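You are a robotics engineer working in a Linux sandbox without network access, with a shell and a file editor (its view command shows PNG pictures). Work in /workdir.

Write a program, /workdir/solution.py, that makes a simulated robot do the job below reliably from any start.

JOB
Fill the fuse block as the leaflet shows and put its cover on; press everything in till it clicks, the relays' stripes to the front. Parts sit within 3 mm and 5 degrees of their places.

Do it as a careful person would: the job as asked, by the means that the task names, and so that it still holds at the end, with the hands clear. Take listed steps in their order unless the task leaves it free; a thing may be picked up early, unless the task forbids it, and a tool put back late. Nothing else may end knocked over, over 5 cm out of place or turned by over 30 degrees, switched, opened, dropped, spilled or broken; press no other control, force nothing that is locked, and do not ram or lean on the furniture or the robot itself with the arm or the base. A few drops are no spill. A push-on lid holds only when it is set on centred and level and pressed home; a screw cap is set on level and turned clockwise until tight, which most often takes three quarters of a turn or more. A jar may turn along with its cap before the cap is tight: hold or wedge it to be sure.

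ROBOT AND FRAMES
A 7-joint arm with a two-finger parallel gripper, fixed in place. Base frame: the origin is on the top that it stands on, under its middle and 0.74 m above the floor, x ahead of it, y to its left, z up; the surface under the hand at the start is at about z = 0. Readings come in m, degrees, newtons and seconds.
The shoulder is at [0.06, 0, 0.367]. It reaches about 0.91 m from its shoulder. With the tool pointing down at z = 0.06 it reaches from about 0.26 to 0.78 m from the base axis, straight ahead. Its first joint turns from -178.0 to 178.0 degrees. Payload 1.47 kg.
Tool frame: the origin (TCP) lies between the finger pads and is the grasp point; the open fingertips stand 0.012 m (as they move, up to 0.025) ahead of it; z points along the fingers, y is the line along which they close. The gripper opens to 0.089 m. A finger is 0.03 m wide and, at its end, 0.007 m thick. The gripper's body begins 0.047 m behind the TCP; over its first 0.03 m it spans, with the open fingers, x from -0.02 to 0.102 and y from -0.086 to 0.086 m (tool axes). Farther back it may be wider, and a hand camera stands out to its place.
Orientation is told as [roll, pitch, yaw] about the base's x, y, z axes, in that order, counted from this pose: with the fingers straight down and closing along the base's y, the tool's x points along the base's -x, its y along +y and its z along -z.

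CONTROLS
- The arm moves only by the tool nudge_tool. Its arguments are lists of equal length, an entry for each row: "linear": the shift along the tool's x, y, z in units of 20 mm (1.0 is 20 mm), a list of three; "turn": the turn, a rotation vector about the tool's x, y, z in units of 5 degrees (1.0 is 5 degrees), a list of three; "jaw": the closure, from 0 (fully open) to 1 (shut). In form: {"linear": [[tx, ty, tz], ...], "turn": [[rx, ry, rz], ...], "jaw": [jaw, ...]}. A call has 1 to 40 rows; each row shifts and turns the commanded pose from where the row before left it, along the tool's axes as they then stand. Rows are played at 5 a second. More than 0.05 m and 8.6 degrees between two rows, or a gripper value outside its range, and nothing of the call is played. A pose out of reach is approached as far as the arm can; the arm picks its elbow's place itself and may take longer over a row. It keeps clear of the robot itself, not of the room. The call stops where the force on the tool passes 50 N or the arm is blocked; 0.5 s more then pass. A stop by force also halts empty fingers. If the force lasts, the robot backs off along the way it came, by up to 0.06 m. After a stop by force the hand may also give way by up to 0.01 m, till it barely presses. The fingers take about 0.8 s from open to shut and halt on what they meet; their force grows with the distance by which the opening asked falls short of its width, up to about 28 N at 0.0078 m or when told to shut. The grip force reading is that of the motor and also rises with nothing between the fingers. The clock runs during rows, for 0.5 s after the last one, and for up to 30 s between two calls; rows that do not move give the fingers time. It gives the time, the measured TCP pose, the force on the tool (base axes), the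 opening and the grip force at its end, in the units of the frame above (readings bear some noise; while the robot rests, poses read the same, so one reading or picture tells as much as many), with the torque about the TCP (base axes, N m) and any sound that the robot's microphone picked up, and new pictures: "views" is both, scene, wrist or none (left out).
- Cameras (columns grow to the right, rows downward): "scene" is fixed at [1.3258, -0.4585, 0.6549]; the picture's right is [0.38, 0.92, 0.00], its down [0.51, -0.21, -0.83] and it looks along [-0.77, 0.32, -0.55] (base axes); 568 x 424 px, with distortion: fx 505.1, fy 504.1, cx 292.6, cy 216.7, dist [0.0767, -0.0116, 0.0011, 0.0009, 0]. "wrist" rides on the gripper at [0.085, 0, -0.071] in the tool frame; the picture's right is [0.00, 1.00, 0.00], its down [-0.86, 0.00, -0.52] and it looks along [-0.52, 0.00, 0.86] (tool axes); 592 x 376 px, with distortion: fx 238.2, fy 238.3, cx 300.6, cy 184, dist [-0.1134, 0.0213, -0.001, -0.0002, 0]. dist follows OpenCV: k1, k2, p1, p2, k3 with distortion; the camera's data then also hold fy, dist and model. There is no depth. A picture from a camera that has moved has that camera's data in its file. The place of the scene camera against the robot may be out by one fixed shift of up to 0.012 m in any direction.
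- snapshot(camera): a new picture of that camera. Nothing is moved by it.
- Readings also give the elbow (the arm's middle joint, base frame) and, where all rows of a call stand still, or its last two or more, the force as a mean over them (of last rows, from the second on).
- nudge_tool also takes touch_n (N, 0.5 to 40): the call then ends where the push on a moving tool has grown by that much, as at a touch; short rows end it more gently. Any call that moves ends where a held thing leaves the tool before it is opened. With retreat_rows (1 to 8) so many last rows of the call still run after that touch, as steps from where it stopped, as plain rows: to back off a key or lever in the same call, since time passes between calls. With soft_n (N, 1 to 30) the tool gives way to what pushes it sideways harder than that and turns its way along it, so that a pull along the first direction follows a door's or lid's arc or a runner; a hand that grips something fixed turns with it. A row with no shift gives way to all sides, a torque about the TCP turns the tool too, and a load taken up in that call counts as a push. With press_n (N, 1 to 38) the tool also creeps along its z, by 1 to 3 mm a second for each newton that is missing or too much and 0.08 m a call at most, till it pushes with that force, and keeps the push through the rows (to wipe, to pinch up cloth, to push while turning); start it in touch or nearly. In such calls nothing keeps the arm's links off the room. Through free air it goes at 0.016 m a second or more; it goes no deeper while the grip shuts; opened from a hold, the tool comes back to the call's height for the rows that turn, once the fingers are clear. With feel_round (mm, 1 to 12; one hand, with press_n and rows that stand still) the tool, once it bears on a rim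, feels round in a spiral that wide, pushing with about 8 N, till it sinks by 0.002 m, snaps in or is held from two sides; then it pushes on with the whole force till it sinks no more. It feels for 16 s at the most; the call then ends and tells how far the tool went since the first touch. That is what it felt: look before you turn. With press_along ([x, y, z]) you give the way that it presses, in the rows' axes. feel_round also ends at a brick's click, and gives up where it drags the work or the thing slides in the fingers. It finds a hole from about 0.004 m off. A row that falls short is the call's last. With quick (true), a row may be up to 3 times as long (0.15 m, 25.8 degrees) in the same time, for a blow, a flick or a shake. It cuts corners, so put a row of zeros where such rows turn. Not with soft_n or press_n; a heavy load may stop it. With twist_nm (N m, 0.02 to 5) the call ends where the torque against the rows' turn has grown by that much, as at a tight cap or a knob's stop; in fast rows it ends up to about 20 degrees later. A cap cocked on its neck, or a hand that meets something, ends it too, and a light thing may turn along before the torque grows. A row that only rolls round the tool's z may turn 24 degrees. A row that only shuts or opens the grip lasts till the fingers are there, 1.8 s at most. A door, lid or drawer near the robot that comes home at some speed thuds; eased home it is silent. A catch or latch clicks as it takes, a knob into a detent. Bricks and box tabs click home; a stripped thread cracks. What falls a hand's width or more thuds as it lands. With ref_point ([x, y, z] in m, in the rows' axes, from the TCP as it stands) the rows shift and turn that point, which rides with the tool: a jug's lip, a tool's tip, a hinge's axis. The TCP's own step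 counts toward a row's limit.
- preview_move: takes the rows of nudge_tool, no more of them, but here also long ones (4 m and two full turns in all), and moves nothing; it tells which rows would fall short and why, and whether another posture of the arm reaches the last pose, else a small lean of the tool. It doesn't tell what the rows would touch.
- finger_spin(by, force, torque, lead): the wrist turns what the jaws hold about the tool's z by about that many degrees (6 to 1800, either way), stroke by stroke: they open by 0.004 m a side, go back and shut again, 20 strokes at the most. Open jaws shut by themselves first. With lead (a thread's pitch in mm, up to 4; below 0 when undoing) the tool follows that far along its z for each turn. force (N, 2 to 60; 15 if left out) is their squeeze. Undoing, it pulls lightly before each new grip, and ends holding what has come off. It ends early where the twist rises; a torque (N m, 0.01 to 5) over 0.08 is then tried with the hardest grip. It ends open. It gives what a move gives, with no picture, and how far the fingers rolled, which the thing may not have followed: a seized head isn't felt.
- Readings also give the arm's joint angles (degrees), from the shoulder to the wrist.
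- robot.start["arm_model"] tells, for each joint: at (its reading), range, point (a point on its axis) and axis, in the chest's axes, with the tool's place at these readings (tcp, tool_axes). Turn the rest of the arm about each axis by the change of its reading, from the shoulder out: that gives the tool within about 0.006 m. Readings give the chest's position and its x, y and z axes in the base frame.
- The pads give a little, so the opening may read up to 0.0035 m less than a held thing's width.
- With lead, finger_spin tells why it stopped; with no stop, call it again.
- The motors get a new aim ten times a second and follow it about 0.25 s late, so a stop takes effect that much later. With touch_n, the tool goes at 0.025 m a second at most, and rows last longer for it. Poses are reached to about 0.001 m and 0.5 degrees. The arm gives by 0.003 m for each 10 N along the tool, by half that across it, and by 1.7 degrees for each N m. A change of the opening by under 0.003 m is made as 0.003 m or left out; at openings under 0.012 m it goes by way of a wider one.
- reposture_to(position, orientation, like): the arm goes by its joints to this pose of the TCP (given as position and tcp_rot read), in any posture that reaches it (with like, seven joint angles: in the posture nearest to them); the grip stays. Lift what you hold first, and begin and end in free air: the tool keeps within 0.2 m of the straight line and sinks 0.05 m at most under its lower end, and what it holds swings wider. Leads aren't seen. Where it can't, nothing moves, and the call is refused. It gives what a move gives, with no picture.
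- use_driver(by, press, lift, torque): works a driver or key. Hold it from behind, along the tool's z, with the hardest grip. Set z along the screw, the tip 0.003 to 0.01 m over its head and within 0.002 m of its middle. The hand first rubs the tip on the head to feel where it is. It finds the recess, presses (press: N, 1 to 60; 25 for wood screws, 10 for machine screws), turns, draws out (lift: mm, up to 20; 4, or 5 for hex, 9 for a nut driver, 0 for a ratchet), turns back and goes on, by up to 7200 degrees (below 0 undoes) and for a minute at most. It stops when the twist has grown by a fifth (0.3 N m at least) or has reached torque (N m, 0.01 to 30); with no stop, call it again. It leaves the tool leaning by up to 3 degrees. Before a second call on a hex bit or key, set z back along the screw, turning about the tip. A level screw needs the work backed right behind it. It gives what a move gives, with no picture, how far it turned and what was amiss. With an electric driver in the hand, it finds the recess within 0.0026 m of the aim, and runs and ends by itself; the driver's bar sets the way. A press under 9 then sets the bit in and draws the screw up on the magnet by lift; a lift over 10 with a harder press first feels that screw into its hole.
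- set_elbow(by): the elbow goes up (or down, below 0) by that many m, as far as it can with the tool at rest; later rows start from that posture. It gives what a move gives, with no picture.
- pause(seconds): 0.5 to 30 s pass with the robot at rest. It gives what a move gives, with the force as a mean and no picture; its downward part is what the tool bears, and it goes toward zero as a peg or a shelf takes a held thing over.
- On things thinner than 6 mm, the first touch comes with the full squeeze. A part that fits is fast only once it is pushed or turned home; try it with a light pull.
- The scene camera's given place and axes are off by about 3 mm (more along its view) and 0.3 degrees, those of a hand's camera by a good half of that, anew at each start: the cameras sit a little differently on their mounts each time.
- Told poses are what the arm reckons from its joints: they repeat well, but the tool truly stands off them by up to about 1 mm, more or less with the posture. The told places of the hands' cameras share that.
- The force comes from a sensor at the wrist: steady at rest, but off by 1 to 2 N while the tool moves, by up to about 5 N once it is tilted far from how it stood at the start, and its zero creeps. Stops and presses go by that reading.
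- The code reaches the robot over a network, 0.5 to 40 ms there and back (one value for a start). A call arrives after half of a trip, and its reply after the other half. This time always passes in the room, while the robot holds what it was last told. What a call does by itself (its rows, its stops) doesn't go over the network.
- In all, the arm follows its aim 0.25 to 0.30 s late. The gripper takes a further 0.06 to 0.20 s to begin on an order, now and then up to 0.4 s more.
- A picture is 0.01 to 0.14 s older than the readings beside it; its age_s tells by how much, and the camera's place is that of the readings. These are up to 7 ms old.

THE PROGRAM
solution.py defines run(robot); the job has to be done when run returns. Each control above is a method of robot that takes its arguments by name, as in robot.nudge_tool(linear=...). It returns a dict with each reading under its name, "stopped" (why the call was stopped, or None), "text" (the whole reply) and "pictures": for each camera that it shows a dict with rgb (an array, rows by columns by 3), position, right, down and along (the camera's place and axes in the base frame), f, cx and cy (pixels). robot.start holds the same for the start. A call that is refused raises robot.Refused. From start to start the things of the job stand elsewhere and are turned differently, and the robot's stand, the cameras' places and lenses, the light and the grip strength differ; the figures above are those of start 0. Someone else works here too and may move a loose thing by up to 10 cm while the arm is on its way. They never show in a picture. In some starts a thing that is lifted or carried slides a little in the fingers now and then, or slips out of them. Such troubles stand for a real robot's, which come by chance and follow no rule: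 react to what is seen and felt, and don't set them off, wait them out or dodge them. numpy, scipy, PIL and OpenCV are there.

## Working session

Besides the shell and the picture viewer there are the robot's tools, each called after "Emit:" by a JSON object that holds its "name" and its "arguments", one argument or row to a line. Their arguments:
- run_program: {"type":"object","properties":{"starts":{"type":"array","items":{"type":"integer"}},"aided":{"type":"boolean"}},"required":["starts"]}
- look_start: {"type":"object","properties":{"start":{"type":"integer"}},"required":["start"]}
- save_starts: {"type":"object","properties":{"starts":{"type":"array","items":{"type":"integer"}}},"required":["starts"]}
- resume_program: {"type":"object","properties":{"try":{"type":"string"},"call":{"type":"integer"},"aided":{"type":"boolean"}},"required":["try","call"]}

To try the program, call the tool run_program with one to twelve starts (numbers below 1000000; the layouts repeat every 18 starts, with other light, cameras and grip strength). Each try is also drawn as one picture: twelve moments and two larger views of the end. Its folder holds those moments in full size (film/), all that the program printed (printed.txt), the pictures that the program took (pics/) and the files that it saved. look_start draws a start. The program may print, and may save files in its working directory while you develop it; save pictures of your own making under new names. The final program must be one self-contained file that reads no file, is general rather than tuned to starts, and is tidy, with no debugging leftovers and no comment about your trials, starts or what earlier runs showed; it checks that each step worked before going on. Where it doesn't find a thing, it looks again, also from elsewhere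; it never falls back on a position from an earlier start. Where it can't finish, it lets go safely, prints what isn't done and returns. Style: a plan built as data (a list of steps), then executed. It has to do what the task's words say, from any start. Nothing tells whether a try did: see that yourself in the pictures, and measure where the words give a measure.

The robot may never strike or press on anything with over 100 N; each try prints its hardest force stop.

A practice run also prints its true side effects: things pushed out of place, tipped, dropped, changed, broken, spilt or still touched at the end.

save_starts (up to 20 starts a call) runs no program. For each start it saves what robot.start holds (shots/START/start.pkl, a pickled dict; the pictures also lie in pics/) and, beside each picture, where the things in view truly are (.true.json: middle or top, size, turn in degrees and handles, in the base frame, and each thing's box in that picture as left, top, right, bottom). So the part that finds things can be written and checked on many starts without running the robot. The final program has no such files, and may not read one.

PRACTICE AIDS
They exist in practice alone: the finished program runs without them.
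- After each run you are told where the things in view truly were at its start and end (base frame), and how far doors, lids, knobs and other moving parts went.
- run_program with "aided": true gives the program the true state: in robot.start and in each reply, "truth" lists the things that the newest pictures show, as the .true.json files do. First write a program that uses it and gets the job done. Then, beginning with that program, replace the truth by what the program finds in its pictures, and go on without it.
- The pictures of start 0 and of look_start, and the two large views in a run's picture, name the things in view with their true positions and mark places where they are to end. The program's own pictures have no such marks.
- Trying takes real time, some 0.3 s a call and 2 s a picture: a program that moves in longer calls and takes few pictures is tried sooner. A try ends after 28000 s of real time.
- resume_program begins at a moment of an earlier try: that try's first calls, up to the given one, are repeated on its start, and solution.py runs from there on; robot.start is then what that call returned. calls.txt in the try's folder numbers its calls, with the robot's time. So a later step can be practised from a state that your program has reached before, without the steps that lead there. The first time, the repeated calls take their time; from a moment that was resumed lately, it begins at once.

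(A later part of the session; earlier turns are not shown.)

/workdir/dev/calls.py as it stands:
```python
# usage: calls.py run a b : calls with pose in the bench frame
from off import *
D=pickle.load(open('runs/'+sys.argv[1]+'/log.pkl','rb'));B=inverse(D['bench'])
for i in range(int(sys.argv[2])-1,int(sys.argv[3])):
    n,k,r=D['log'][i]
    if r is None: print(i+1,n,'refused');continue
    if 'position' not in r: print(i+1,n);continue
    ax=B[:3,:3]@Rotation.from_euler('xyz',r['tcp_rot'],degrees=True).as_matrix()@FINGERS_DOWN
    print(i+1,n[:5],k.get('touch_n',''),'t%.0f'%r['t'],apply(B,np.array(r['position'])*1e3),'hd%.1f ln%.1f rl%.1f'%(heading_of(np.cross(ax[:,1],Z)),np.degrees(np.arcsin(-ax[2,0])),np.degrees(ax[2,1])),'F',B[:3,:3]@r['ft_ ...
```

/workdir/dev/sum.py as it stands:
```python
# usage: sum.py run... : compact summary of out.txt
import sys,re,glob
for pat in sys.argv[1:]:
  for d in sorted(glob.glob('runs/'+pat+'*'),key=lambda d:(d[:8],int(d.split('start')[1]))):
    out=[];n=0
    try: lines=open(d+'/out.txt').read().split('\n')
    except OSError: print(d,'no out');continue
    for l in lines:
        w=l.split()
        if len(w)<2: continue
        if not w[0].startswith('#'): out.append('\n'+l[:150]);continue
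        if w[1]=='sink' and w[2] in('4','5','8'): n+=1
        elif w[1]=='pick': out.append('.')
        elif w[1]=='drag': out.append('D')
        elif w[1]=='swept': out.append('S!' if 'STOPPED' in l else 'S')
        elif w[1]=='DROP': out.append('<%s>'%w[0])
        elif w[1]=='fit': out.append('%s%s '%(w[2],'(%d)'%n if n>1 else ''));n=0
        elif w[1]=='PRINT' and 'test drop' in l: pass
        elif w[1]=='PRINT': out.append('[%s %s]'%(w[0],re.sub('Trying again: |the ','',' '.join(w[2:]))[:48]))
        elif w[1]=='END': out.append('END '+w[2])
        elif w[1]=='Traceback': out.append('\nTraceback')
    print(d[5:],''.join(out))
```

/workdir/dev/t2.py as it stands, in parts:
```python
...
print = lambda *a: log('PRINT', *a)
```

Emit:
{"name": "run_program", "arguments": {
  "starts": [1157,1141,1070,1154,1092,1099,1017,1153,1029,1036,1052,1039]
}}

```text
start 1157: the program ran to its end; ended at 1169 s after 722 calls; force stops 3, the hardest at 50 N; side effects: none; picture: runs/033_start1157/film.png
truly, at the start (base frame, m): blade fuse middle [0.231, -0.191, 0.004], turned -103.0 degrees; blade fuse middle [0.4, -0.239, 0.004], turned 16.0 degrees; blade fuse middle [0.381, -0.118, 0.008], turned -172.0 degrees; blade fuse middle [0.46, 0.014, 0.004], turned 158.0 degrees; blade fuse middle [0.189, 0.114, 0.004], turned 119.0 degrees; blade fuse middle [0.517, 0.032, 0.004], turned 76.0 degrees; blade fuse middle [0.396, 0.009, 0.004], turned 81.0 degrees; blade fuse middle [0.599, 0.013, 0.004], turned 3.0 degrees; plug-in relay middle [0.594, -0.195, 0.014], turned 37.0 degrees; plug-in relay middle [0.675, -0.008, 0.025], turned 0.0 degrees; plug-in relay middle [0.675, -0.07, 0.025], turned 0.0 degrees; fuse cover middle [0.829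, -0.12, 0.03], turned 158.0 degrees; leaflet middle [0.493, 0.194, 0.133], turned -6.0 degrees
truly, at the end (base frame, m): blade fuse middle [0.56, -0.142, 0.032], turned 180.0 degrees; blade fuse middle [0.48, -0.106, 0.033], turned 180.0 degrees; blade fuse middle [0.48, -0.142, 0.032], turned 180.0 degrees; blade fuse middle [0.56, -0.106, 0.033], turned 180.0 degrees; blade fuse middle [0.44, -0.142, 0.033], turned 180.0 degrees; blade fuse middle [0.52, -0.106, 0.033], turned 180.0 degrees; blade fuse middle [0.52, -0.142, 0.033], turned 180.0 degrees; blade fuse middle [0.44, -0.106, 0.033], turned -180.0 degrees; plug-in relay middle [0.446, -0.064, 0.036], turned 0.0 degrees; plug-in relay middle [0.5, -0.064, 0.035], turned 0.0 degrees; plug-in relay middle [0.554, -0.064, 0.035], turned 0.0 degrees; fuse cover middle [0.5, -0.1, 0.05], turned 179.0 degrees; leaflet middle [0.493, 0.194, 0.133], turned -6.0 degrees

start 1141: the program ran to its end; ended at 918 s after 576 calls; force stops 0; side effects: none; picture: runs/033_start1141/film.png
truly, at the start (base frame, m): blade fuse middle [0.499, 0.017, 0.004], turned -114.0 degrees; blade fuse middle [0.325, -0.127, 0.004], turned 89.0 degrees; blade fuse middle [0.336, -0.34, 0.004], turned 71.0 degrees; blade fuse middle [0.461, -0.221, 0.004], turned -179.0 degrees; blade fuse middle [0.239, -0.296, 0.004], turned -27.0 degrees; blade fuse middle [0.536, -0.243, 0.004], turned -77.0 degrees; blade fuse middle [0.36, -0.244, 0.004], turned 85.0 degrees; blade fuse middle [0.155, -0.141, 0.004], turned -16.0 degrees; plug-in relay middle [0.625, -0.132, 0.025], turned 0.0 degrees; plug-in relay middle [0.625, -0.008, 0.025], turned 0.0 degrees; plug-in relay middle [0.625, -0.07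, 0.025], turned 0.0 degrees; fuse cover middle [0.788, -0.232, 0.03], turned 103.0 degrees; leaflet middle [0.412, 0.186, 0.133], turned 4.0 degrees
truly, at the end (base frame, m): blade fuse middle [0.39, -0.106, 0.033], turned 180.0 degrees; blade fuse middle [0.43, -0.106, 0.032], turned 0.0 degrees; blade fuse middle [0.43, -0.142, 0.033], turned 180.0 degrees; blade fuse middle [0.51, -0.106, 0.032], turned 180.0 degrees; blade fuse middle [0.39, -0.142, 0.033], turned 180.0 degrees; blade fuse middle [0.47, -0.106, 0.032], turned 180.0 degrees; blade fuse middle [0.47, -0.142, 0.033], turned -180.0 degrees; blade fuse middle [0.51, -0.142, 0.033], turned 180.0 degrees; plug-in relay middle [0.396, -0.064, 0.036], turned 0.0 degrees; plug-in relay middle [0.45, -0.064, 0.036], turned 0.0 degrees; plug-in relay middle [0.504, -0.064, 0.035], turned 0.0 degrees; fuse cover middle [0.45, -0.1, 0.05], turned 180.0 degrees; leaflet middle [0.412, 0.186, 0.133], turned 4.0 degrees

start 1070: the program ran to its end; ended at 951 s after 594 calls; force stops 0; side effects: none; picture: runs/033_start1070/film.png
truly, at the start (base frame, m): blade fuse middle [0.505, -0.316, 0.004], turned 84.0 degrees; blade fuse middle [0.573, -0.286, 0.004], turned -14.0 degrees; blade fuse middle [0.316, -0.307, 0.004], turned 28.0 degrees; blade fuse middle [0.271, 0.038, 0.004], turned 157.0 degrees; blade fuse middle [0.159, -0.125, 0.004], turned 143.0 degrees; blade fuse middle [0.443, -0.324, 0.004], turned -14.0 degrees; blade fuse middle [0.52, -0.038, 0.004], turned 87.0 degrees; blade fuse middle [0.434, -0.257, 0.004], turned -160.0 degrees; plug-in relay middle [0.675, -0.182, 0.025], turned 0.0 degrees; plug-in relay middle [0.675, -0.058, 0.025], turned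 0.0 degrees; plug-in relay middle [0.675, -0.12, 0.025], turned 0.0 degrees; fuse cover middle [0.833, -0.312, 0.03], turned -1.0 degrees
truly, at the end (base frame, m): blade fuse middle [0.56, -0.192, 0.033], turned 180.0 degrees; blade fuse middle [0.48, -0.156, 0.032], turned 180.0 degrees; blade fuse middle [0.48, -0.192, 0.032], turned -180.0 degrees; blade fuse middle [0.52, -0.192, 0.032], turned 180.0 degrees; blade fuse middle [0.44, -0.192, 0.033], turned -180.0 degrees; blade fuse middle [0.52, -0.156, 0.032], turned 180.0 degrees; blade fuse middle [0.56, -0.156, 0.033], turned 180.0 degrees; blade fuse middle [0.44, -0.156, 0.033], turned 180.0 degrees; plug-in relay middle [0.446, -0.114, 0.035], turned 0.0 degrees; plug-in relay middle [0.5, -0.114, 0.035], turned 0.0 degrees; plug-in relay middle [0.554, -0.114, 0.035], turned 0.0 degrees; fuse cover middle [0.5, -0.15, 0.05], turned 0.0 degrees

start 1154: the program ran to its end; ended at 1209 s after 734 calls; force stops 2, the hardest at 50 N; side effects: none; picture: runs/033_start1154/film.png
truly, at the start (base frame, m): blade fuse middle [0.544, 0.053, 0.004], turned 112.0 degrees; blade fuse middle [0.454, 0.048, 0.004], turned -107.0 degrees; blade fuse middle [0.493, -0.275, 0.004], turned -124.0 degrees; blade fuse middle [0.377, 0.108, 0.004], turned 66.0 degrees; blade fuse middle [0.257, 0.12, 0.004], turned 7.0 degrees; blade fuse middle [0.544, -0.182, 0.004], turned 179.0 degrees; blade fuse middle [0.642, -0.175, 0.004], turned -117.0 degrees; blade fuse middle [0.664, -0.067, 0.006], turned 0.0 degrees; plug-in relay middle [0.599, -0.257, 0.014], turned 60.0 degrees; plug-in relay middle [0.656, 0.029, 0.014], turned 176.0 degrees; plug-in relay middle [0.725, -0.02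, 0.025], turned 0.0 degrees; fuse cover middle [0.906, -0.06, 0.03], turned 146.0 degrees
truly, at the end (base frame, m): blade fuse middle [0.49, -0.056, 0.032], turned 180.0 degrees; blade fuse middle [0.53, -0.056, 0.033], turned 180.0 degrees; blade fuse middle [0.53, -0.092, 0.032], turned 180.0 degrees; blade fuse middle [0.57, -0.092, 0.032], turned 180.0 degrees; blade fuse middle [0.49, -0.092, 0.032], turned 180.0 degrees; blade fuse middle [0.57, -0.056, 0.032], turned 180.0 degrees; blade fuse middle [0.61, -0.056, 0.033], turned 180.0 degrees; blade fuse middle [0.61, -0.092, 0.033], turned 180.0 degrees; plug-in relay middle [0.496, -0.014, 0.035], turned 0.0 degrees; plug-in relay middle [0.55, -0.014, 0.035], turned 0.0 degrees; plug-in relay middle [0.604, -0.014, 0.035], turned 0.0 degrees; fuse cover middle [0.55, -0.05, 0.05], turned 179.0 degrees; leaflet middle [0.535, 0.257, 0.133], turned -1.0 degrees

start 1092: the program ran to its end; ended at 979 s after 599 calls; force stops 1, the hardest at 50 N; side effects: none; picture: runs/033_start1092/film.png
truly, at the start (base frame, m): blade fuse middle [0.412, -0.101, 0.004], turned -14.0 degrees; blade fuse middle [0.385, -0.479, 0.004], turned -6.0 degrees; blade fuse middle [0.107, -0.383, 0.004], turned -149.0 degrees; blade fuse middle [0.364, -0.414, 0.004], turned -138.0 degrees; blade fuse middle [0.228, -0.326, 0.007], turned -1.0 degrees; blade fuse middle [0.356, -0.541, 0.004], turned -169.0 degrees; blade fuse middle [0.405, -0.341, 0.004], turned 62.0 degrees; blade fuse middle [0.037, -0.255, 0.004], turned -27.0 degrees; plug-in relay middle [0.094, -0.574, 0.014], turned -57.0 degrees; plug-in relay middle [0.342, -0.625, 0.025], turned -90.0 degrees; plug-in relay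 middle [0.28, -0.625, 0.025], turned -90.0 degrees; fuse cover middle [0.149, -0.776, 0.03], turned -175.0 degrees
truly, at the end (base frame, m): blade fuse middle [0.208, -0.51, 0.032], turned 90.0 degrees; blade fuse middle [0.244, -0.431, 0.032], turned 90.0 degrees; blade fuse middle [0.208, -0.43, 0.033], turned 90.0 degrees; blade fuse middle [0.244, -0.511, 0.033], turned 90.0 degrees; blade fuse middle [0.208, -0.39, 0.032], turned 90.0 degrees; blade fuse middle [0.244, -0.47, 0.033], turned 90.0 degrees; blade fuse middle [0.208, -0.47, 0.033], turned 90.0 degrees; blade fuse middle [0.244, -0.39, 0.033], turned 90.0 degrees; plug-in relay middle [0.286, -0.396, 0.035], turned -90.0 degrees; plug-in relay middle [0.286, -0.45, 0.036], turned -90.0 degrees; plug-in relay middle [0.286, -0.504, 0.035], turned -90.0 degrees; fuse cover middle [0.25, -0.45, 0.05], turned 90.0 degrees; leaflet middle [0.544, -0.485, 0.133], turned -89.0 degrees

start 1099: the program ran to its end; ended at 975 s after 566 calls; force stops 1, the hardest at 50 N; side effects: none; picture: runs/033_start1099/film.png
truly, at the start (base frame, m): blade fuse middle [0.442, 0.31, 0.004], turned -86.0 degrees; blade fuse middle [0.378, -0.049, 0.004], turned 89.0 degrees; blade fuse middle [0.338, 0.203, 0.004], turned 107.0 degrees; blade fuse middle [0.58, 0.078, 0.004], turned -17.0 degrees; blade fuse middle [0.684, 0.071, 0.004], turned 176.0 degrees; blade fuse middle [0.34, 0.114, 0.004], turned -47.0 degrees; blade fuse middle [0.583, 0.354, 0.004], turned -121.0 degrees; blade fuse middle [0.519, 0.31, 0.004], turned 145.0 degrees; plug-in relay middle [0.213, 0.122, 0.014], turned 37.0 degrees; plug-in relay middle [0.366, -0.118, 0.025], turned -135.0 degrees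; plug-in relay middle [0.322, -0.074, 0.025], turned -135.0 degrees; fuse cover middle [0.161, -0.169, 0.03], turned 110.0 degrees; leaflet middle [0.542, -0.217, 0.133], turned -143.0 degrees
truly, at the end (base frame, m): blade fuse middle [0.463, 0.118, 0.032], turned 45.0 degrees; blade fuse middle [0.434, 0.089, 0.033], turned 45.0 degrees; blade fuse middle [0.409, 0.115, 0.033], turned 45.0 degrees; blade fuse middle [0.378, 0.033, 0.034], turned 45.0 degrees; blade fuse middle [0.437, 0.143, 0.032], turned 45.0 degrees; blade fuse middle [0.406, 0.061, 0.033], turned 45.0 degrees; blade fuse middle [0.381, 0.087, 0.032], turned -135.0 degrees; blade fuse middle [0.352, 0.058, 0.032], turned -135.0 degrees; plug-in relay middle [0.488, 0.084, 0.035], turned -135.0 degrees; plug-in relay middle [0.45, 0.045, 0.035], turned -135.0 degrees; plug-in relay middle [0.412, 0.007, 0.035], turned -135.0 degrees; fuse cover middle [0.424, 0.071, 0.05], turned -135.0 degrees

start 1017: the program ran to its end; ended at 976 s after 585 calls; force stops 0; side effects: none; picture: runs/033_start1017/film.png
truly, at the start (base frame, m): blade fuse middle [0.555, 0.19, 0.004], turned -30.0 degrees; blade fuse middle [0.314, 0.057, 0.004], turned 152.0 degrees; blade fuse middle [0.176, -0.151, 0.004], turned 33.0 degrees; blade fuse middle [0.326, -0.111, 0.004], turned 11.0 degrees; blade fuse middle [0.367, 0.178, 0.004], turned -22.0 degrees; blade fuse middle [0.382, -0.09, 0.004], turned 56.0 degrees; blade fuse middle [0.273, 0.195, 0.004], turned -59.0 degrees; blade fuse middle [0.473, -0.08, 0.004], turned 76.0 degrees; plug-in relay middle [0.551, -0.088, 0.014], turned 174.0 degrees; plug-in relay middle [0.625, 0.142, 0.025], turned 0.0 degrees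; plug-in relay middle [0.625, 0.08, 0.025], turned 0.0 degrees; fuse cover middle [0.82, 0.139, 0.03], turned 32.0 degrees
truly, at the end (base frame, m): blade fuse middle [0.51, 0.008, 0.032], turned -180.0 degrees; blade fuse middle [0.43, 0.044, 0.033], turned 180.0 degrees; blade fuse middle [0.43, 0.008, 0.032], turned 180.0 degrees; blade fuse middle [0.51, 0.044, 0.032], turned -180.0 degrees; blade fuse middle [0.39, 0.008, 0.032], turned 180.0 degrees; blade fuse middle [0.47, 0.044, 0.033], turned -180.0 degrees; blade fuse middle [0.47, 0.008, 0.033], turned 180.0 degrees; blade fuse middle [0.39, 0.044, 0.033], turned 180.0 degrees; plug-in relay middle [0.396, 0.086, 0.035], turned 0.0 degrees; plug-in relay middle [0.45, 0.086, 0.035], turned 0.0 degrees; plug-in relay middle [0.504, 0.086, 0.035], turned 0.0 degrees; fuse cover middle [0.45, 0.05, 0.05], turned 180.0 degrees

start 1153: the program ran to its end; ended at 2822 s after 1277 calls; force stops 2, the hardest at 50 N; side effects: none; picture: runs/033_start1153/film.png
truly, at the start (base frame, m): blade fuse middle [0.442, 0.31, 0.004], turned -86.0 degrees; blade fuse middle [0.378, -0.049, 0.004], turned 89.0 degrees; blade fuse middle [0.338, 0.203, 0.004], turned 107.0 degrees; blade fuse middle [0.58, 0.078, 0.004], turned -17.0 degrees; blade fuse middle [0.684, 0.071, 0.004], turned 176.0 degrees; blade fuse middle [0.34, 0.114, 0.004], turned -47.0 degrees; blade fuse middle [0.583, 0.354, 0.004], turned -121.0 degrees; blade fuse middle [0.519, 0.31, 0.004], turned 145.0 degrees; plug-in relay middle [0.213, 0.122, 0.014], turned 37.0 degrees; plug-in relay middle [0.366, -0.118, 0.025], turned -135.0 degrees; plug-in relay middle [0.322, -0.074, 0.025], turned -135.0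 degrees; fuse cover middle [0.161, -0.169, 0.03], turned 110.0 degrees; leaflet middle [0.542, -0.217, 0.133], turned -143.0 degrees
truly, at the end (base frame, m): blade fuse middle [0.463, 0.118, 0.032], turned 45.0 degrees; blade fuse middle [0.434, 0.089, 0.033], turned 45.0 degrees; blade fuse middle [0.409, 0.115, 0.033], turned 45.0 degrees; blade fuse middle [0.377, 0.032, 0.034], turned 45.0 degrees; blade fuse middle [0.437, 0.143, 0.032], turned 45.0 degrees; blade fuse middle [0.406, 0.061, 0.032], turned 45.0 degrees; blade fuse middle [0.398, 0.088, 0.036], turned -134.0 degrees; blade fuse middle [0.519, 0.31, 0.004], turned 145.0 degrees; plug-in relay middle [0.488, 0.084, 0.035], turned -135.0 degrees; plug-in relay middle [0.45, 0.045, 0.035], turned -135.0 degrees; plug-in relay middle [0.411, 0.007, 0.036], turned -135.0 degrees; fuse cover middle [0.161, -0.169, 0.03], turned 110.0 degrees

start 1029: the program ran to its end; ended at 1055 s after 625 calls; force stops 1, the hardest at 50 N; side effects: none; picture: runs/033_start1029/film.png
truly, at the start (base frame, m): blade fuse middle [0.328, 0.096, 0.004], turned -105.0 degrees; blade fuse middle [0.166, -0.006, 0.004], turned -147.0 degrees; blade fuse middle [0.258, 0.14, 0.004], turned 12.0 degrees; blade fuse middle [0.297, -0.156, 0.004], turned -112.0 degrees; blade fuse middle [0.562, -0.178, 0.004], turned -90.0 degrees; blade fuse middle [0.423, 0.058, 0.004], turned -113.0 degrees; blade fuse middle [0.438, -0.179, 0.004], turned 7.0 degrees; blade fuse middle [0.522, 0.072, 0.004], turned -154.0 degrees; plug-in relay middle [0.675, -0.082, 0.025], turned 0.0 degrees; plug-in relay middle [0.589, 0.06, 0.014], turned -165.0 degrees; plug-in relay middle [0.675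, -0.02, 0.025], turned 0.0 degrees; fuse cover middle [0.847, -0.048, 0.03], turned 108.0 degrees
truly, at the end (base frame, m): blade fuse middle [0.44, -0.056, 0.033], turned -180.0 degrees; blade fuse middle [0.48, -0.056, 0.032], turned 180.0 degrees; blade fuse middle [0.48, -0.092, 0.033], turned -180.0 degrees; blade fuse middle [0.52, -0.092, 0.033], turned 180.0 degrees; blade fuse middle [0.44, -0.092, 0.033], turned 180.0 degrees; blade fuse middle [0.52, -0.056, 0.032], turned 180.0 degrees; blade fuse middle [0.56, -0.056, 0.032], turned -180.0 degrees; blade fuse middle [0.56, -0.092, 0.033], turned 180.0 degrees; plug-in relay middle [0.446, -0.014, 0.035], turned 0.0 degrees; plug-in relay middle [0.5, -0.014, 0.035], turned 0.0 degrees; plug-in relay middle [0.554, -0.014, 0.035], turned 0.0 degrees; fuse cover middle [0.5, -0.05, 0.05], turned -180.0 degrees; leaflet middle [0.523, 0.245, 0.133], turned -4.0 degrees

start 1036: the program ran to its end; ended at 935 s after 569 calls; force stops 2, the hardest at 50 N; side effects: none; picture: runs/033_start1036/film.png
truly, at the start (base frame, m): blade fuse middle [0.447, -0.071, 0.004], turned -77.0 degrees; blade fuse middle [0.402, 0.335, 0.004], turned 72.0 degrees; blade fuse middle [0.399, 0.193, 0.004], turned 50.0 degrees; blade fuse middle [0.682, 0.266, 0.004], turned 98.0 degrees; blade fuse middle [0.49, 0.004, 0.004], turned 149.0 degrees; blade fuse middle [0.609, 0.042, 0.004], turned -54.0 degrees; blade fuse middle [0.481, 0.333, 0.004], turned -150.0 degrees; blade fuse middle [0.277, 0.068, 0.004], turned -110.0 degrees; plug-in relay middle [0.278, -0.03, 0.025], turned -135.0 degrees; plug-in relay middle [0.41, -0.147, 0.014], turned 24.0 degrees; plug-in relay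 middle [0.322, -0.074, 0.025], turned -135.0 degrees; fuse cover middle [0.206, -0.239, 0.03], turned 142.0 degrees
truly, at the end (base frame, m): blade fuse middle [0.463, 0.118, 0.032], turned 45.0 degrees; blade fuse middle [0.434, 0.089, 0.033], turned 45.0 degrees; blade fuse middle [0.406, 0.061, 0.033], turned 45.0 degrees; blade fuse middle [0.381, 0.087, 0.033], turned -135.0 degrees; blade fuse middle [0.437, 0.143, 0.032], turned 45.0 degrees; blade fuse middle [0.409, 0.115, 0.033], turned 45.0 degrees; blade fuse middle [0.378, 0.033, 0.033], turned 45.0 degrees; blade fuse middle [0.352, 0.058, 0.033], turned -135.0 degrees; plug-in relay middle [0.488, 0.084, 0.035], turned -135.0 degrees; plug-in relay middle [0.45, 0.045, 0.035], turned -135.0 degrees; plug-in relay middle [0.411, 0.007, 0.035], turned -135.0 degrees; fuse cover middle [0.424, 0.071, 0.05], turned 45.0 degrees; leaflet middle [0.678, -0.091, 0.133], turned -138.0 degrees

start 1052: the program ran to its end; ended at 1017 s after 621 calls; force stops 1, the hardest at 50 N; side effects: none; picture: runs/033_start1052/film.png
truly, at the start (base frame, m): blade fuse middle [0.505, -0.316, 0.004], turned 84.0 degrees; blade fuse middle [0.573, -0.286, 0.004], turned -14.0 degrees; blade fuse middle [0.316, -0.307, 0.004], turned 28.0 degrees; blade fuse middle [0.271, 0.038, 0.004], turned 157.0 degrees; blade fuse middle [0.159, -0.125, 0.004], turned 143.0 degrees; blade fuse middle [0.443, -0.324, 0.004], turned -14.0 degrees; blade fuse middle [0.52, -0.038, 0.004], turned 87.0 degrees; blade fuse middle [0.434, -0.257, 0.004], turned -160.0 degrees; plug-in relay middle [0.675, -0.182, 0.025], turned 0.0 degrees; plug-in relay middle [0.675, -0.058, 0.025], turned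 0.0 degrees; plug-in relay middle [0.675, -0.12, 0.025], turned 0.0 degrees; fuse cover middle [0.833, -0.312, 0.03], turned -1.0 degrees; leaflet middle [0.638, 0.113, 0.133], turned -1.0 degrees
truly, at the end (base frame, m): blade fuse middle [0.56, -0.192, 0.032], turned 180.0 degrees; blade fuse middle [0.48, -0.156, 0.032], turned 180.0 degrees; blade fuse middle [0.48, -0.192, 0.032], turned 180.0 degrees; blade fuse middle [0.52, -0.192, 0.032], turned 180.0 degrees; blade fuse middle [0.44, -0.192, 0.032], turned 180.0 degrees; blade fuse middle [0.52, -0.156, 0.033], turned 180.0 degrees; blade fuse middle [0.56, -0.156, 0.032], turned 180.0 degrees; blade fuse middle [0.44, -0.156, 0.033], turned 180.0 degrees; plug-in relay middle [0.446, -0.114, 0.035], turned 0.0 degrees; plug-in relay middle [0.5, -0.114, 0.035], turned 0.0 degrees; plug-in relay middle [0.554, -0.114, 0.035], turned 0.0 degrees; fuse cover middle [0.5, -0.15, 0.05], turned 0.0 degrees

start 1039: the program ran to its end; ended at 1028 s after 620 calls; force stops 3, the hardest at 50 N; side effects: none; picture: runs/033_start1039/film.png
truly, at the start (base frame, m): blade fuse middle [0.499, -0.221, 0.004], turned -140.0 degrees; blade fuse middle [0.458, -0.312, 0.004], turned 102.0 degrees; blade fuse middle [0.533, 0.032, 0.004], turned 148.0 degrees; blade fuse middle [0.382, -0.293, 0.004], turned -179.0 degrees; blade fuse middle [0.222, -0.07, 0.004], turned -10.0 degrees; blade fuse middle [0.576, -0.263, 0.004], turned -141.0 degrees; blade fuse middle [0.657, 0.046, 0.004], turned -170.0 degrees; blade fuse middle [0.355, 0.138, 0.004], turned 145.0 degrees; plug-in relay middle [0.664, -0.213, 0.014], turned -31.0 degrees; plug-in relay middle [0.792, 0.037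, 0.014], turned 96.0 degrees; plug-in relay middle [0.725, -0.07, 0.025], turned 0.0 degrees; fuse cover middle [0.904, -0.079, 0.03], turned -178.0 degrees
truly, at the end (base frame, m): blade fuse middle [0.49, -0.106, 0.033], turned 180.0 degrees; blade fuse middle [0.53, -0.106, 0.032], turned 180.0 degrees; blade fuse middle [0.57, -0.106, 0.033], turned 180.0 degrees; blade fuse middle [0.57, -0.142, 0.032], turned 180.0 degrees; blade fuse middle [0.49, -0.142, 0.033], turned -180.0 degrees; blade fuse middle [0.53, -0.142, 0.033], turned -180.0 degrees; blade fuse middle [0.61, -0.106, 0.032], turned 180.0 degrees; blade fuse middle [0.61, -0.142, 0.033], turned -180.0 degrees; plug-in relay middle [0.496, -0.064, 0.035], turned 0.0 degrees; plug-in relay middle [0.55, -0.064, 0.035], turned 0.0 degrees; plug-in relay middle [0.604, -0.064, 0.035], turned 0.0 degrees; fuse cover middle [0.55, -0.1, 0.05], turned -180.0 degrees
```

```bash
cd /workdir && python3 dev/sum.py 033 | cut -c1-600; sed -n '/F6 DONE/,$p' runs/033_start1153/out.txt | cut -c1-170 | head -70
```

```text
033_start1017 ..R1 .R2 .R3 .F1 D..F2 .F3 .F4 ..F5 .F6 ..F7 ..F8 .[#528 arm was stopped: held thing left tool; commanded]..block END 976.4
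033_start1029 .R1 ...R2 .R3 [#171 green fuse is no longer where it was.]..F1 D..F2 .F3 .F4(6) .F5 .F6 ..F7 ..F8 .block END 1054.6
033_start1036 .R1 ...R2 .R3 .F1 .F2 ..F3 .F4 ..F5 .F6 [#428 orange fuse is no longer where it was.]..F7 ..F8 .block END 935.4
033_start1039 ..R1 ...R2 .R3 ..F1(2) .F2 ..F3 ..F4 .F5 ..F6 .F7 ..F8 D.block END 1028.5
033_start1052 .[#32 arm was stopped: held thing left tool; commanded]...R1 .R2 .R3 ..F1 .F2 .F3 ..F4(2) D.F5 .F6 .[#478 orange fuse is no longer where it was.].F7 ..F8 D.block END 1017.2
033_start1070 .R1 .R2 .R3 ..F1 .F2 .F3(5) ..F4 D.F5(2) .F6(5) ..F7 ..F8 D.block END 951.1
033_start1092 ..R1 .R2 .R3 .F1 ..F2(2) ..F3 ..F4 D[#364 red fuse was not gripped.]..F5 .F6 ..F7 .F8 .block END 979.2
033_start1099 ...R1 .R2 .R3 .F1 D..F2 ..F3 ..F4 .F5 .F6 .F7 ..F8 D.block END 974.5
033_start1141 .R1 .R2 .R3 ..F1 ..F2 .F3 ..F4 .F5(8) .F6(6) .F7 D.F8 .block END 917.6
033_start1153 ...R1 .R2 .R3 .F1 D[#210 hand met something on its way down.]..F2 ..F3 ..F4 .F5 .F6 .[#481 orange fuse is not seated.][#490 hand met something on its way down.]S![#512 hand met something on its way down.]S!SSSS![#578 hand met something on its way down.]S!SSS!S!SS[#664 hand met something on its way down.]S!SSS!SSS![#751 hand met something on its way down.]S!SSSS!SSS!SS[#905 no loose orange fuse was found.]S!SSSS![#971 hand met something on its way down.]S!SSS!SSSS!SS![#1125 no loose orange fuse was found.]S[#1145 hand met something on its way down.]S!SS[#1226 no loose orange fuse 
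033_start1154 ..R1 ...R2 .R3 .F1 ..F2 ..F3 ..F4(4) .F5(2) .F6(6) ..F7(8) .[#618 arm was stopped: held thing left tool; commanded]S.F8(2) DD.block END 1209.1
033_start1157 ..R1 .R2 .R3 ..F1 .F2 ..F3 ..F4(20) [#459 arm found no way.]..F5 ..F6 ..F7 ..F8 .block END 1169.0
#443 fit F6 DONE t=767
#446 inspect True orange lying [-311.1  -94.     4.3] err 
#453   there True clar 0.75 share 0.96
#455 pick w29/29.2 lean -62 final True goal standing d [ 0.  -0.3  0.6]
#461 sink 4 [ 0.1  0.6 12.7]
#462 sink 14 12.7
#466 sink 4 [ 0.3  0.6 14.2]
#467 sink 14 12.8
#471 sink 4 [ 0.5 -1.6 16.4]
#472 sink 14 12.8
#473 sink 20 12.7
#481 stands_in False
#481 PRINT Trying again: the orange fuse is not seated.
#486 find_stray orange [  5.  -39.5  44.9] [ 34.4 -17.3  44.9]
#486 stroke [-35.  -25.   38.9] z[ 0.  0. -1.] y[-0.  1.  0.] way [131.   0.   0.]
#490 PRINT Trying again: the hand met something on its way down.
#496 find_stray orange [  5.2 -38.9  44.9] [ 34.1 -16.5  44.9]
#496 stroke [ 74.1 -23.5  38.9] z[ 0.  0. -1.] y[-0. -1.  0.] way [-170.1    0.     0. ]
#501   swept STOPPED [ 35.5 -23.1  63.2] F [-0.9 -1.3  0.4]
#508 find_stray orange [ -8.9 -36.5  44.9] [ 19.9 -14.2  44.9]
#508 stroke [-48.9 -24.5  38.9] z[ 0.  0. -1.] y[-0.  1.  0.] way [144.9  -0.    0. ]
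#512 PRINT Trying again: the hand met something on its way down.
#518 find_stray orange [ -8.1 -35.4  44.9] [ 20.5 -14.5  44.9]
#518 stroke [ 60.5 -24.   38.9] z[ 0.  0. -1.] y[-0. -1.  0.] way [-156.5    0.     0. ]
#522   swept STOPPED [ 35.4 -23.6  63. ] F [-0.3 -1.   0. ]
#529 find_stray orange [ -9.7 -35.7  44.9] [ 19.7 -14.1  44.9]
#529 stroke [-10.7   5.9  53.9] z[-0.5  0.  -0.9] y[0. 1. 0.] way [ -0.  -76.4   0. ]
#534   swept  [  2.3 -71.9  75.9] F [0. 0. 0.]
#540 find_stray orange [ -9.  -35.7  44.9] [ 21.  -13.9  44.9]
#540 stroke [-49.  -23.7  38.9] z[ 0.  0. -1.] y[-0.  1.  0.] way [145.  -0.   0.]
#545   swept  [ 99.1 -24.   64. ] F [ 0.4  0.1 -0.2]
#551 find_stray orange [ 16.2 -34.4  44.9] [ 43.2 -13.6  44.9]
#551 stroke [30.7 26.4 51.4] z[ 0.  0. -1.] y[ 1. -0.  0.] way [ -0.  -96.9   0. ]
#556   swept  [ 30.5 -69.   76.1] F [-0.1 -0.4 -0.2]
#562 find_stray orange [ 14.5 -34.6  44.9] [ 42.7 -12.6  44.9]
#562 stroke [ 82.7 -24.6  38.9] z[ 0.  0. -1.] y[-0. -1.  0.] way [-178.7    0.     0. ]
#567   swept STOPPED [ 36.1 -24.9  63.5] F [-0.8 -1.1  0.5]
#574 find_stray orange [ -8.3 -35.   44.9] [ 20.4 -13.4  44.9]
#574 stroke [-48.3 -23.   38.9] z[ 0.  0. -1.] y[-0.  1.  0.] way [144.3  -0.    0. ]
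#578 PRINT Trying again: the hand met something on its way down.
#584 find_stray orange [ -7.6 -34.1  44.9] [ 20.1 -12.9  44.9]
#584 stroke [ 60.1 -24.9  38.9] z[ 0.  0. -1.] y[-0. -1.  0.] way [-156.1    0.     0. ]
#588   swept STOPPED [ 36.  -25.1  63.8] F [-1.1 -1.1  0.3]
#595 find_stray orange [ -8.4 -34.9  44.9] [ 20.3 -13.7  44.9]
#595 stroke [ 6.1  6.3 51.4] z[ 0.  0. -1.] y[0. 1. 0.] way [ -0.  -76.8   0. ]
#599   swept  [  5.9 -71.5  76.2] F [ 0.1 -0.2  0.4]
#605 find_stray orange [ -8.3 -34.3  44.9] [ 19.9 -13.3  44.9]
#605 stroke [  5.4 -74.3  56.4] z[ 0.  0. -1.] y[ 0. -1.  0.] way [ -0.  144.8   0. ]
#610   swept  [ 5.3 73.3 81.1] F [ 0.3  0.1 -0.2]
#616 find_stray orange [ -9.  -35.   44.9] [ 20.5 -13.8  44.9]
#616 stroke [-49.  -23.   38.9] z[ 0.  0. -1.] y[-0.  1.  0.] way [145.  -0.   0.]
#621   swept STOPPED [ 42.6 -22.7  66.3] F [1.3 0.6 3.4]
#628 find_stray orange [ -8.6 -34.5  44.9] [ 20.4 -12.5  44.9]
#628 stroke [ 60.4 -24.5  38.9] z[ 0.  0. -1.] y[-0. -1.  0.] way [-156.4    0.     0. ]
#632   swept STOPPED [ 35.8 -24.9  63.2] F [-0.9 -1.   0.2]
#639 find_stray orange [ -8.5 -34.5  44.9] [ 19.7 -14.1  44.9]
#639 stroke [ 6.   5.9 51.4] z[ 0.  0. -1.] y[0. 1. 0.] way [ -0.  -76.4   0. ]
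#643   swept  [  5.8 -72.   75.8] F [ 0.1  0.1 -0.1]
#649 find_stray orange [ -7.7 -34.3  44.9] [ 19.  -13.1  44.9]
#649 stroke [  4.5 -74.3  56.4] z[ 0.  0. -1.] y[ 0. -1.  0.] way [ -0.  144.8   0. ]
#654   swept  [ 5.  74.1 81.6] F [-0.1  0.2  0. ]
#660 find_stray orange [ -8.9 -34.7  44.9] [ 20.  -14.1  44.9]
#660 stroke [-48.9 -25.2  38.9] z[ 0.  0. -1.] y[-0.  1.  0.] way [144.9  -0.    0. ]
#664 PRINT Trying again: the hand met something on its way down.
#670 find_stray orange [ -7.8 -34.5  44.9] [ 21.  -13.2  44.9]
#670 stroke [ 61.  -25.2  38.9] z[ 0.  0. -1.] y[-0. -1.  0.] way [-157.    0.    0.]
#674   swept STOPPED [ 35.9 -25.2  63.5] F [-0.6 -1.   0.4]
#681 find_stray orange [ -9.2 -34.8  44.9] [ 20.2 -13.6  44.9]
#681 stroke [ 5.3  6.4 51.4] z[ 0.  0. -1.] y[0. 1. 0.] way [ -0.  -76.9   0. ]
#685   swept  [  5.2 -71.1  76.3] F [-0.3 -0.3 -0.1]
```

```bash
cd /workdir && python3 dev/calls.py 033_start1153 455 476 60 | cut -c1-170; sed -n '/F3 DONE/,/F4 DONE/p' runs/033_start1157/out.txt | grep -E "sink|pick" | cut -d' ' -f2- | tr '\n' ';' | sed 's/sink //g'
```

```text
455 nudge  t788 [-305.  -115.6  101.6] hd-75.7 ln-62.1 rl-0.1 F [-0.7  0.3  0.3] w29.2  
456 repos  t792 [ 20.4 -20.1 253.6] hd-89.9 ln28.1 rl0.1 F [-0.6 -0.2  0.4] w29.2  
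457 repos  t793 [ 20.5 -20.1 123.1] hd-90.3 ln28.0 rl-0.2 F [-0.5 -0.5  0.4] w29.2  
458 nudge  t794 [ 20.4 -20.3 124.3] hd-90.2 ln28.0 rl-0.2 F [-0.6 -0.6  0.5] w29.2  
459 nudge 5 t797 [ 20.1 -20.4  84.2] hd-90.2 ln28.0 rl-0.2 F [-0.6 -0.5  0.9] w29.2  
460 nudge  t798 [ 20.1 -20.4  84.3] hd-90.2 ln28.0 rl-0.2 F [-0.7 -0.6  1. ] w29.2  
461 nudge 4 t801 [ 20.1 -19.8  74.3] hd-90.1 ln28.0 rl-0.1 F [-0.7 -0.3  1.1] w29.2 stopped in row 13: the force on the tool changed by as much  
462 nudge 14 t802 [ 19.7 -19.5  74.3] hd-90.0 ln27.9 rl-0.1 F [-0.5  0.5  1.1] w29.2 stopped in row 7: the force on the tool changed by as much a 
463 nudge  t804 [ 20.4 -19.6  78.7] hd-90.1 ln28.0 rl-0.2 F [-0.6 -0.2  0.6] w29.2  
464 nudge  t804 [ 20.3 -22.3  78.7] hd-90.1 ln28.0 rl-0.2 F [-0.8 -0.1  0.5] w29.2  
465 nudge  t806 [ 20.1 -20.9  78.5] hd-90.1 ln28.0 rl-0.2 F [-0.7 -0.4  0.5] w29.2  
466 nudge 4 t807 [ 20.4 -19.8  75.8] hd-90.1 ln27.8 rl-0.2 F [-0.7  1.6  0.8] w29.2 stopped in row 6: the force on the tool changed by as much a 
467 nudge 14 t809 [ 19.9 -20.2  74.4] hd-90.0 ln27.9 rl-0.1 F [0.2 1.5 1.1] w29.2 stopped in row 9: the force on the tool changed by as much a 
468 nudge  t810 [ 20.1 -21.7  78.9] hd-90.1 ln28.0 rl-0.2 F [-0.4 -0.4  0.8] w29.2  
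469 nudge  t811 [ 20.  -22.9  78.7] hd-90.1 ln28.0 rl-0.2 F [-0.3 -0.3  0.6] w29.2  
470 nudge  t812 [ 20.1 -22.8  78.6] hd-90.1 ln28.0 rl-0.2 F [-0.3 -0.3  0.6] w29.2  
471 nudge 4 t814 [ 20.6 -22.   78. ] hd-90.1 ln28.0 rl-0.2 F [-0.3 -0.   0.7] w29.2 stopped in row 4: the force on the tool changed by as much a 
472 nudge 14 t816 [ 20.1 -21.   74.2] hd-90.1 ln28.3 rl-0.2 F [-0.4  0.6  1.8] w29.2 stopped in row 10: the force on the tool changed by as much  
473 nudge 20 t818 [ 20.2 -21.3  74.3] hd-90.0 ln27.8 rl0.2 F [-0.4  0.7  1.5] w29.2 stopped in row 9: the force on the tool changed by as much a 
474 nudge  t820 [ 19.8 -22.   73.9] hd-90.0 ln28.0 rl-0.1 F [-0.6 -0.4  0.9] w33.8  
475 nudge  t821 [ 20.6 -22.5 123.2] hd-90.0 ln28.0 rl-0.1 F [-0.8 -0.3  0.8] w33.8  
476 snapshot
pick w29/29.1 lean 0 final False goal lying d [ 0.  -0.1  0. ];pick w29/29.1 lean -55 final True goal standing d [0.  0.2 0.4];4 [-0.1  0.8 12.2];14 12.2;4 [ 0.1 -1.1 12.1];14 12.1;4 [ 0.1 -1.  12. ];14 11.9;4 [ 0.4  1.6 12. ];14 12.1;4 [-0.1 -1.2 12.2];14 12.1;4 [ 2.9  0.8 12.3];14 12.2;4 [-2.7  0.5 12.2];14 12.2;4 [-0.2 -2.1 12.2];14 12.1;4 [-0.9  4.1 12.1];14 11.7;4 [-3.  -1.4 12.1];14 12.1;4 [ 2.2 -0.3 12.3];14 12.3;4 [ 0.1 -2.4 12.2];14 12.1;4 [-0.7 -2.8 12.2];14 12.1;4 [ 0.6  3.  12. ];14 12.0;4 [-0.3 -4.2 12.1];14 12.1;4 [ 0.4  4.2 12. ];14 12.0;4 [ 0.1  1.8 12.2];14 12.2;4 [ 2.9 -2.4 12.1];14 12.0;4 [-2.4  3.  12.1];14 12.0;4 [-0.8 -0.5  9.7];14 5.2;
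```

```bash
cd /workdir && cat > dev/s1.py <<'E'
import glob,re,sys,numpy as np
rows=[]
for d in sorted(glob.glob('runs/02[13]_*')+glob.glob('runs/03[3-9]_*')):
    cur=None;seq=[];col=''
    for l in open(d+'/out.txt'):
        w=l.replace('[',' ').replace(']',' ').split()
        if len(w)<3: continue
        if w[1]=='inspect': col=w[3]
        if w[1]=='sink':
            if w[2]=='4': seq.append([float(w[5])])
            else: seq[-1].append(float(w[3]))
        elif w[1] in('stands_in','pick','fit','PRINT') and seq:
            for k,s in enumerate(seq): rows.append((d[5:],w[0],'relay' if col in('grey','black','purple') else 'cover' if col=='clear' else 'fuse',k==len(seq)-1,s,l.split()[1:3]))
            seq=[]
for kind in('fuse','relay','cover'):
    for hit in(True,False):
        R=[r for r in rows if r[2]==kind and r[3]==hit]
        if not R: continue
        f=np.array([r[4][0] for r in R]);h=np.array([r[4][min(1,len(r[4])-1)] for r in R]);e=np.array([r[4][-1] for r in R])
        print(kind,'hit' if hit else 'miss',len(R),'first',np.percentile(f,(0,5,50,95,100)).round(1),'14N',np.percentile(h,(0,5,50,95,100)).round(1),'end',np.percentile(e,(0,5,50,95,100)).round(1))
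        if hit: print('   ',[(r[0],r[1],r[4]) for r in R if r[4][-1]>(7.5 if kind!='cover' else 3)])
        else: print('   ',[(r[0],r[1],r[4]) for r in R if r[4][-1]<(11.7 if kind=='fuse' else 10)])
E
python3 dev/s1.py
```

```text
fuse hit 279 first [ 8.5  9.   9.8 12.7 17.3] 14N [ 3.9  4.5  5.3  8.  12.8] end [ 3.9  4.5  5.3  7.1 12.7]
    [('021_start48', '#433', [13.0, 8.4, 7.8]), ('021_start51', '#186', [13.8, 9.3, 8.6]), ('021_start51', '#392', [12.7, 8.2, 7.6]), ('021_start51', '#581', [13.0, 8.9, 8.0]), ('023_start58', '#243', [15.5, 11.0, 9.8]), ('023_start62', '#341', [12.1, 7.7, 7.6]), ('023_start62', '#493', [12.6, 8.5, 7.6]), ('033_start1070', '#367', [17.3, 9.6, 9.1]), ('033_start1099', '#453', [13.7, 8.8, 8.2]), ('033_start1141', '#303', [13.2, 8.7, 8.4]), ('033_start1153', '#481', [16.4, 12.8, 12.7])]
fuse miss 158 first [10.1 12.  12.7 14.4 19.1] 14N [ 9.1 11.9 12.6 14.2 18.9] end [ 9.1 11.9 12.6 14.2 18.9]
    [('023_start56', '#440', [10.3, 9.2]), ('023_start56', '#660', [10.4, 9.2]), ('023_start62', '#568', [11.8, 10.4]), ('033_start1052', '#344', [10.1, 9.4]), ('033_start1154', '#660', [10.5, 9.1])]
relay hit 105 first [ 6.5  7.4  8.6 10.7 12.4] 14N [3.9 4.3 5.3 6.6 9.5] end [3.9 4.3 5.3 6.3 8.7]
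    [('033_start1070', '#74', [11.9, 8.6, 7.6]), ('033_start1153', '#74', [12.4, 9.5, 8.7])]
relay miss 3 first [10.8 10.8 11.1 11.3 11.3] 14N [10.8 10.8 11.1 11.3 11.3] end [10.8 10.8 11.1 11.3 11.3]
    []
cover hit 34 first [-0.3  0.8  1.2  5.4 11.5] 14N [-0.3  0.8  1.2  5.4  7.5] end [-0.3  0.8  1.2  5.4  7.5]
    [('021_start51', '#616', [3.9]), ('023_start62', '#631', [11.5, 7.5, 7.5]), ('033_start1052', '#602', [5.6]), ('033_start1070', '#574', [5.3])]
cover miss 3 first [ 7.2  7.2  7.6 10.1 10.4] 14N [7.2 7.2 7.4 9.2 9.4] end [7.2 7.2 7.4 9.2 9.4]
    [('023_start62', '#631', [7.2, 7.2]), ('023_start62', '#631', [7.6, 7.4]), ('023_start62', '#631', [10.4, 9.4])]
```

```bash
cd /workdir && cat dev/q6.py; python3 dev/q6.py 033_start1153:20,-30,38:474:500 033_start1153:10,-25,38:505:1277
```

```text
# usage: q6.py run x,y,z after   : the closest pictures of a point
from off import *
rows=[];import os;W=int(os.environ.get("W",100))
for a in sys.argv[1:]:
    r,p,n0,n1=a.split(':');p=np.array(eval(p),float)
    D=load_run('runs/'+r,lambda e:int(n0)<e['n']<int(n1));B=inverse(D['bench']);print(r,apply(B,p),'leaflet frame',apply(inverse(D['leaflet']),p))
    c=[]
    for q in D['pictures']:
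        uv=q.project(p)
        if 20<uv[0]<572 and 20<uv[1]<356 and apply(inverse(q.pose),p)[2]>0 and not q.hand[int(uv[1]),int(uv[0])]: c.append((np.linalg.norm(q.eye-p),q,uv))
    c.sort(key=lambda e:e[0]);print([(e[1].n,round(e[0])) for e in c[:8]])
    ims=[label(cv2.resize(cv2.getRectSubPix(u8(q),(W,W),tuple(uv)),(250,250),interpolation=cv2.INTER_CUBIC),r+' %d'%q.n) for _,q,uv in c[:5]]
    rows.append(np.hstack((ims+[np.zeros((250,250,3),np.uint8)]*5)[:5]))
cv2.imwrite('v/a.png',np.vstack(rows)[...,::-1])
033_start1153 [ 357.4 -214.5   37.9] leaflet frame [ 311.4 -359.4   38. ]
[(476, 461)]
033_start1153 [ 360.9 -225.1   37.9] leaflet frame [ 316.5 -369.4   38. ]
[(882, 316), (1102, 316), (1251, 316), (1203, 317), (1118, 334), (1267, 334), (898, 334), (1219, 334)]
```

View /workdir/v/a.png

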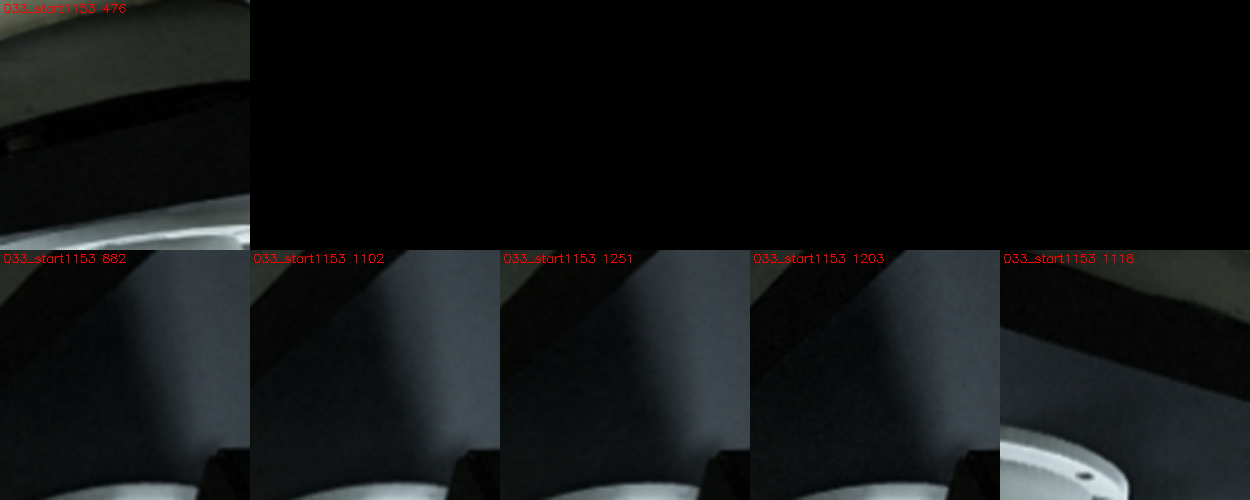

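```bash
cd /workdir && W=160 python3 dev/q6.py 033_start1153:386,82,38:474:500 033_start1153:398,88,38:505:1277
```

```text
033_start1153 [ 19.3 -35.   37.9] leaflet frame [ -50.1 -233.7   38. ]
[(476, 158), (479, 170), (481, 172), (486, 207), (496, 208), (494, 222), (484, 222)]
033_start1153 [  6.6 -30.8  37.9] leaflet frame [ -63.3 -231.5   38. ]
[(639, 206), (649, 207), (584, 207), (988, 207), (832, 207), (605, 207), (595, 207), (789, 207)]
```

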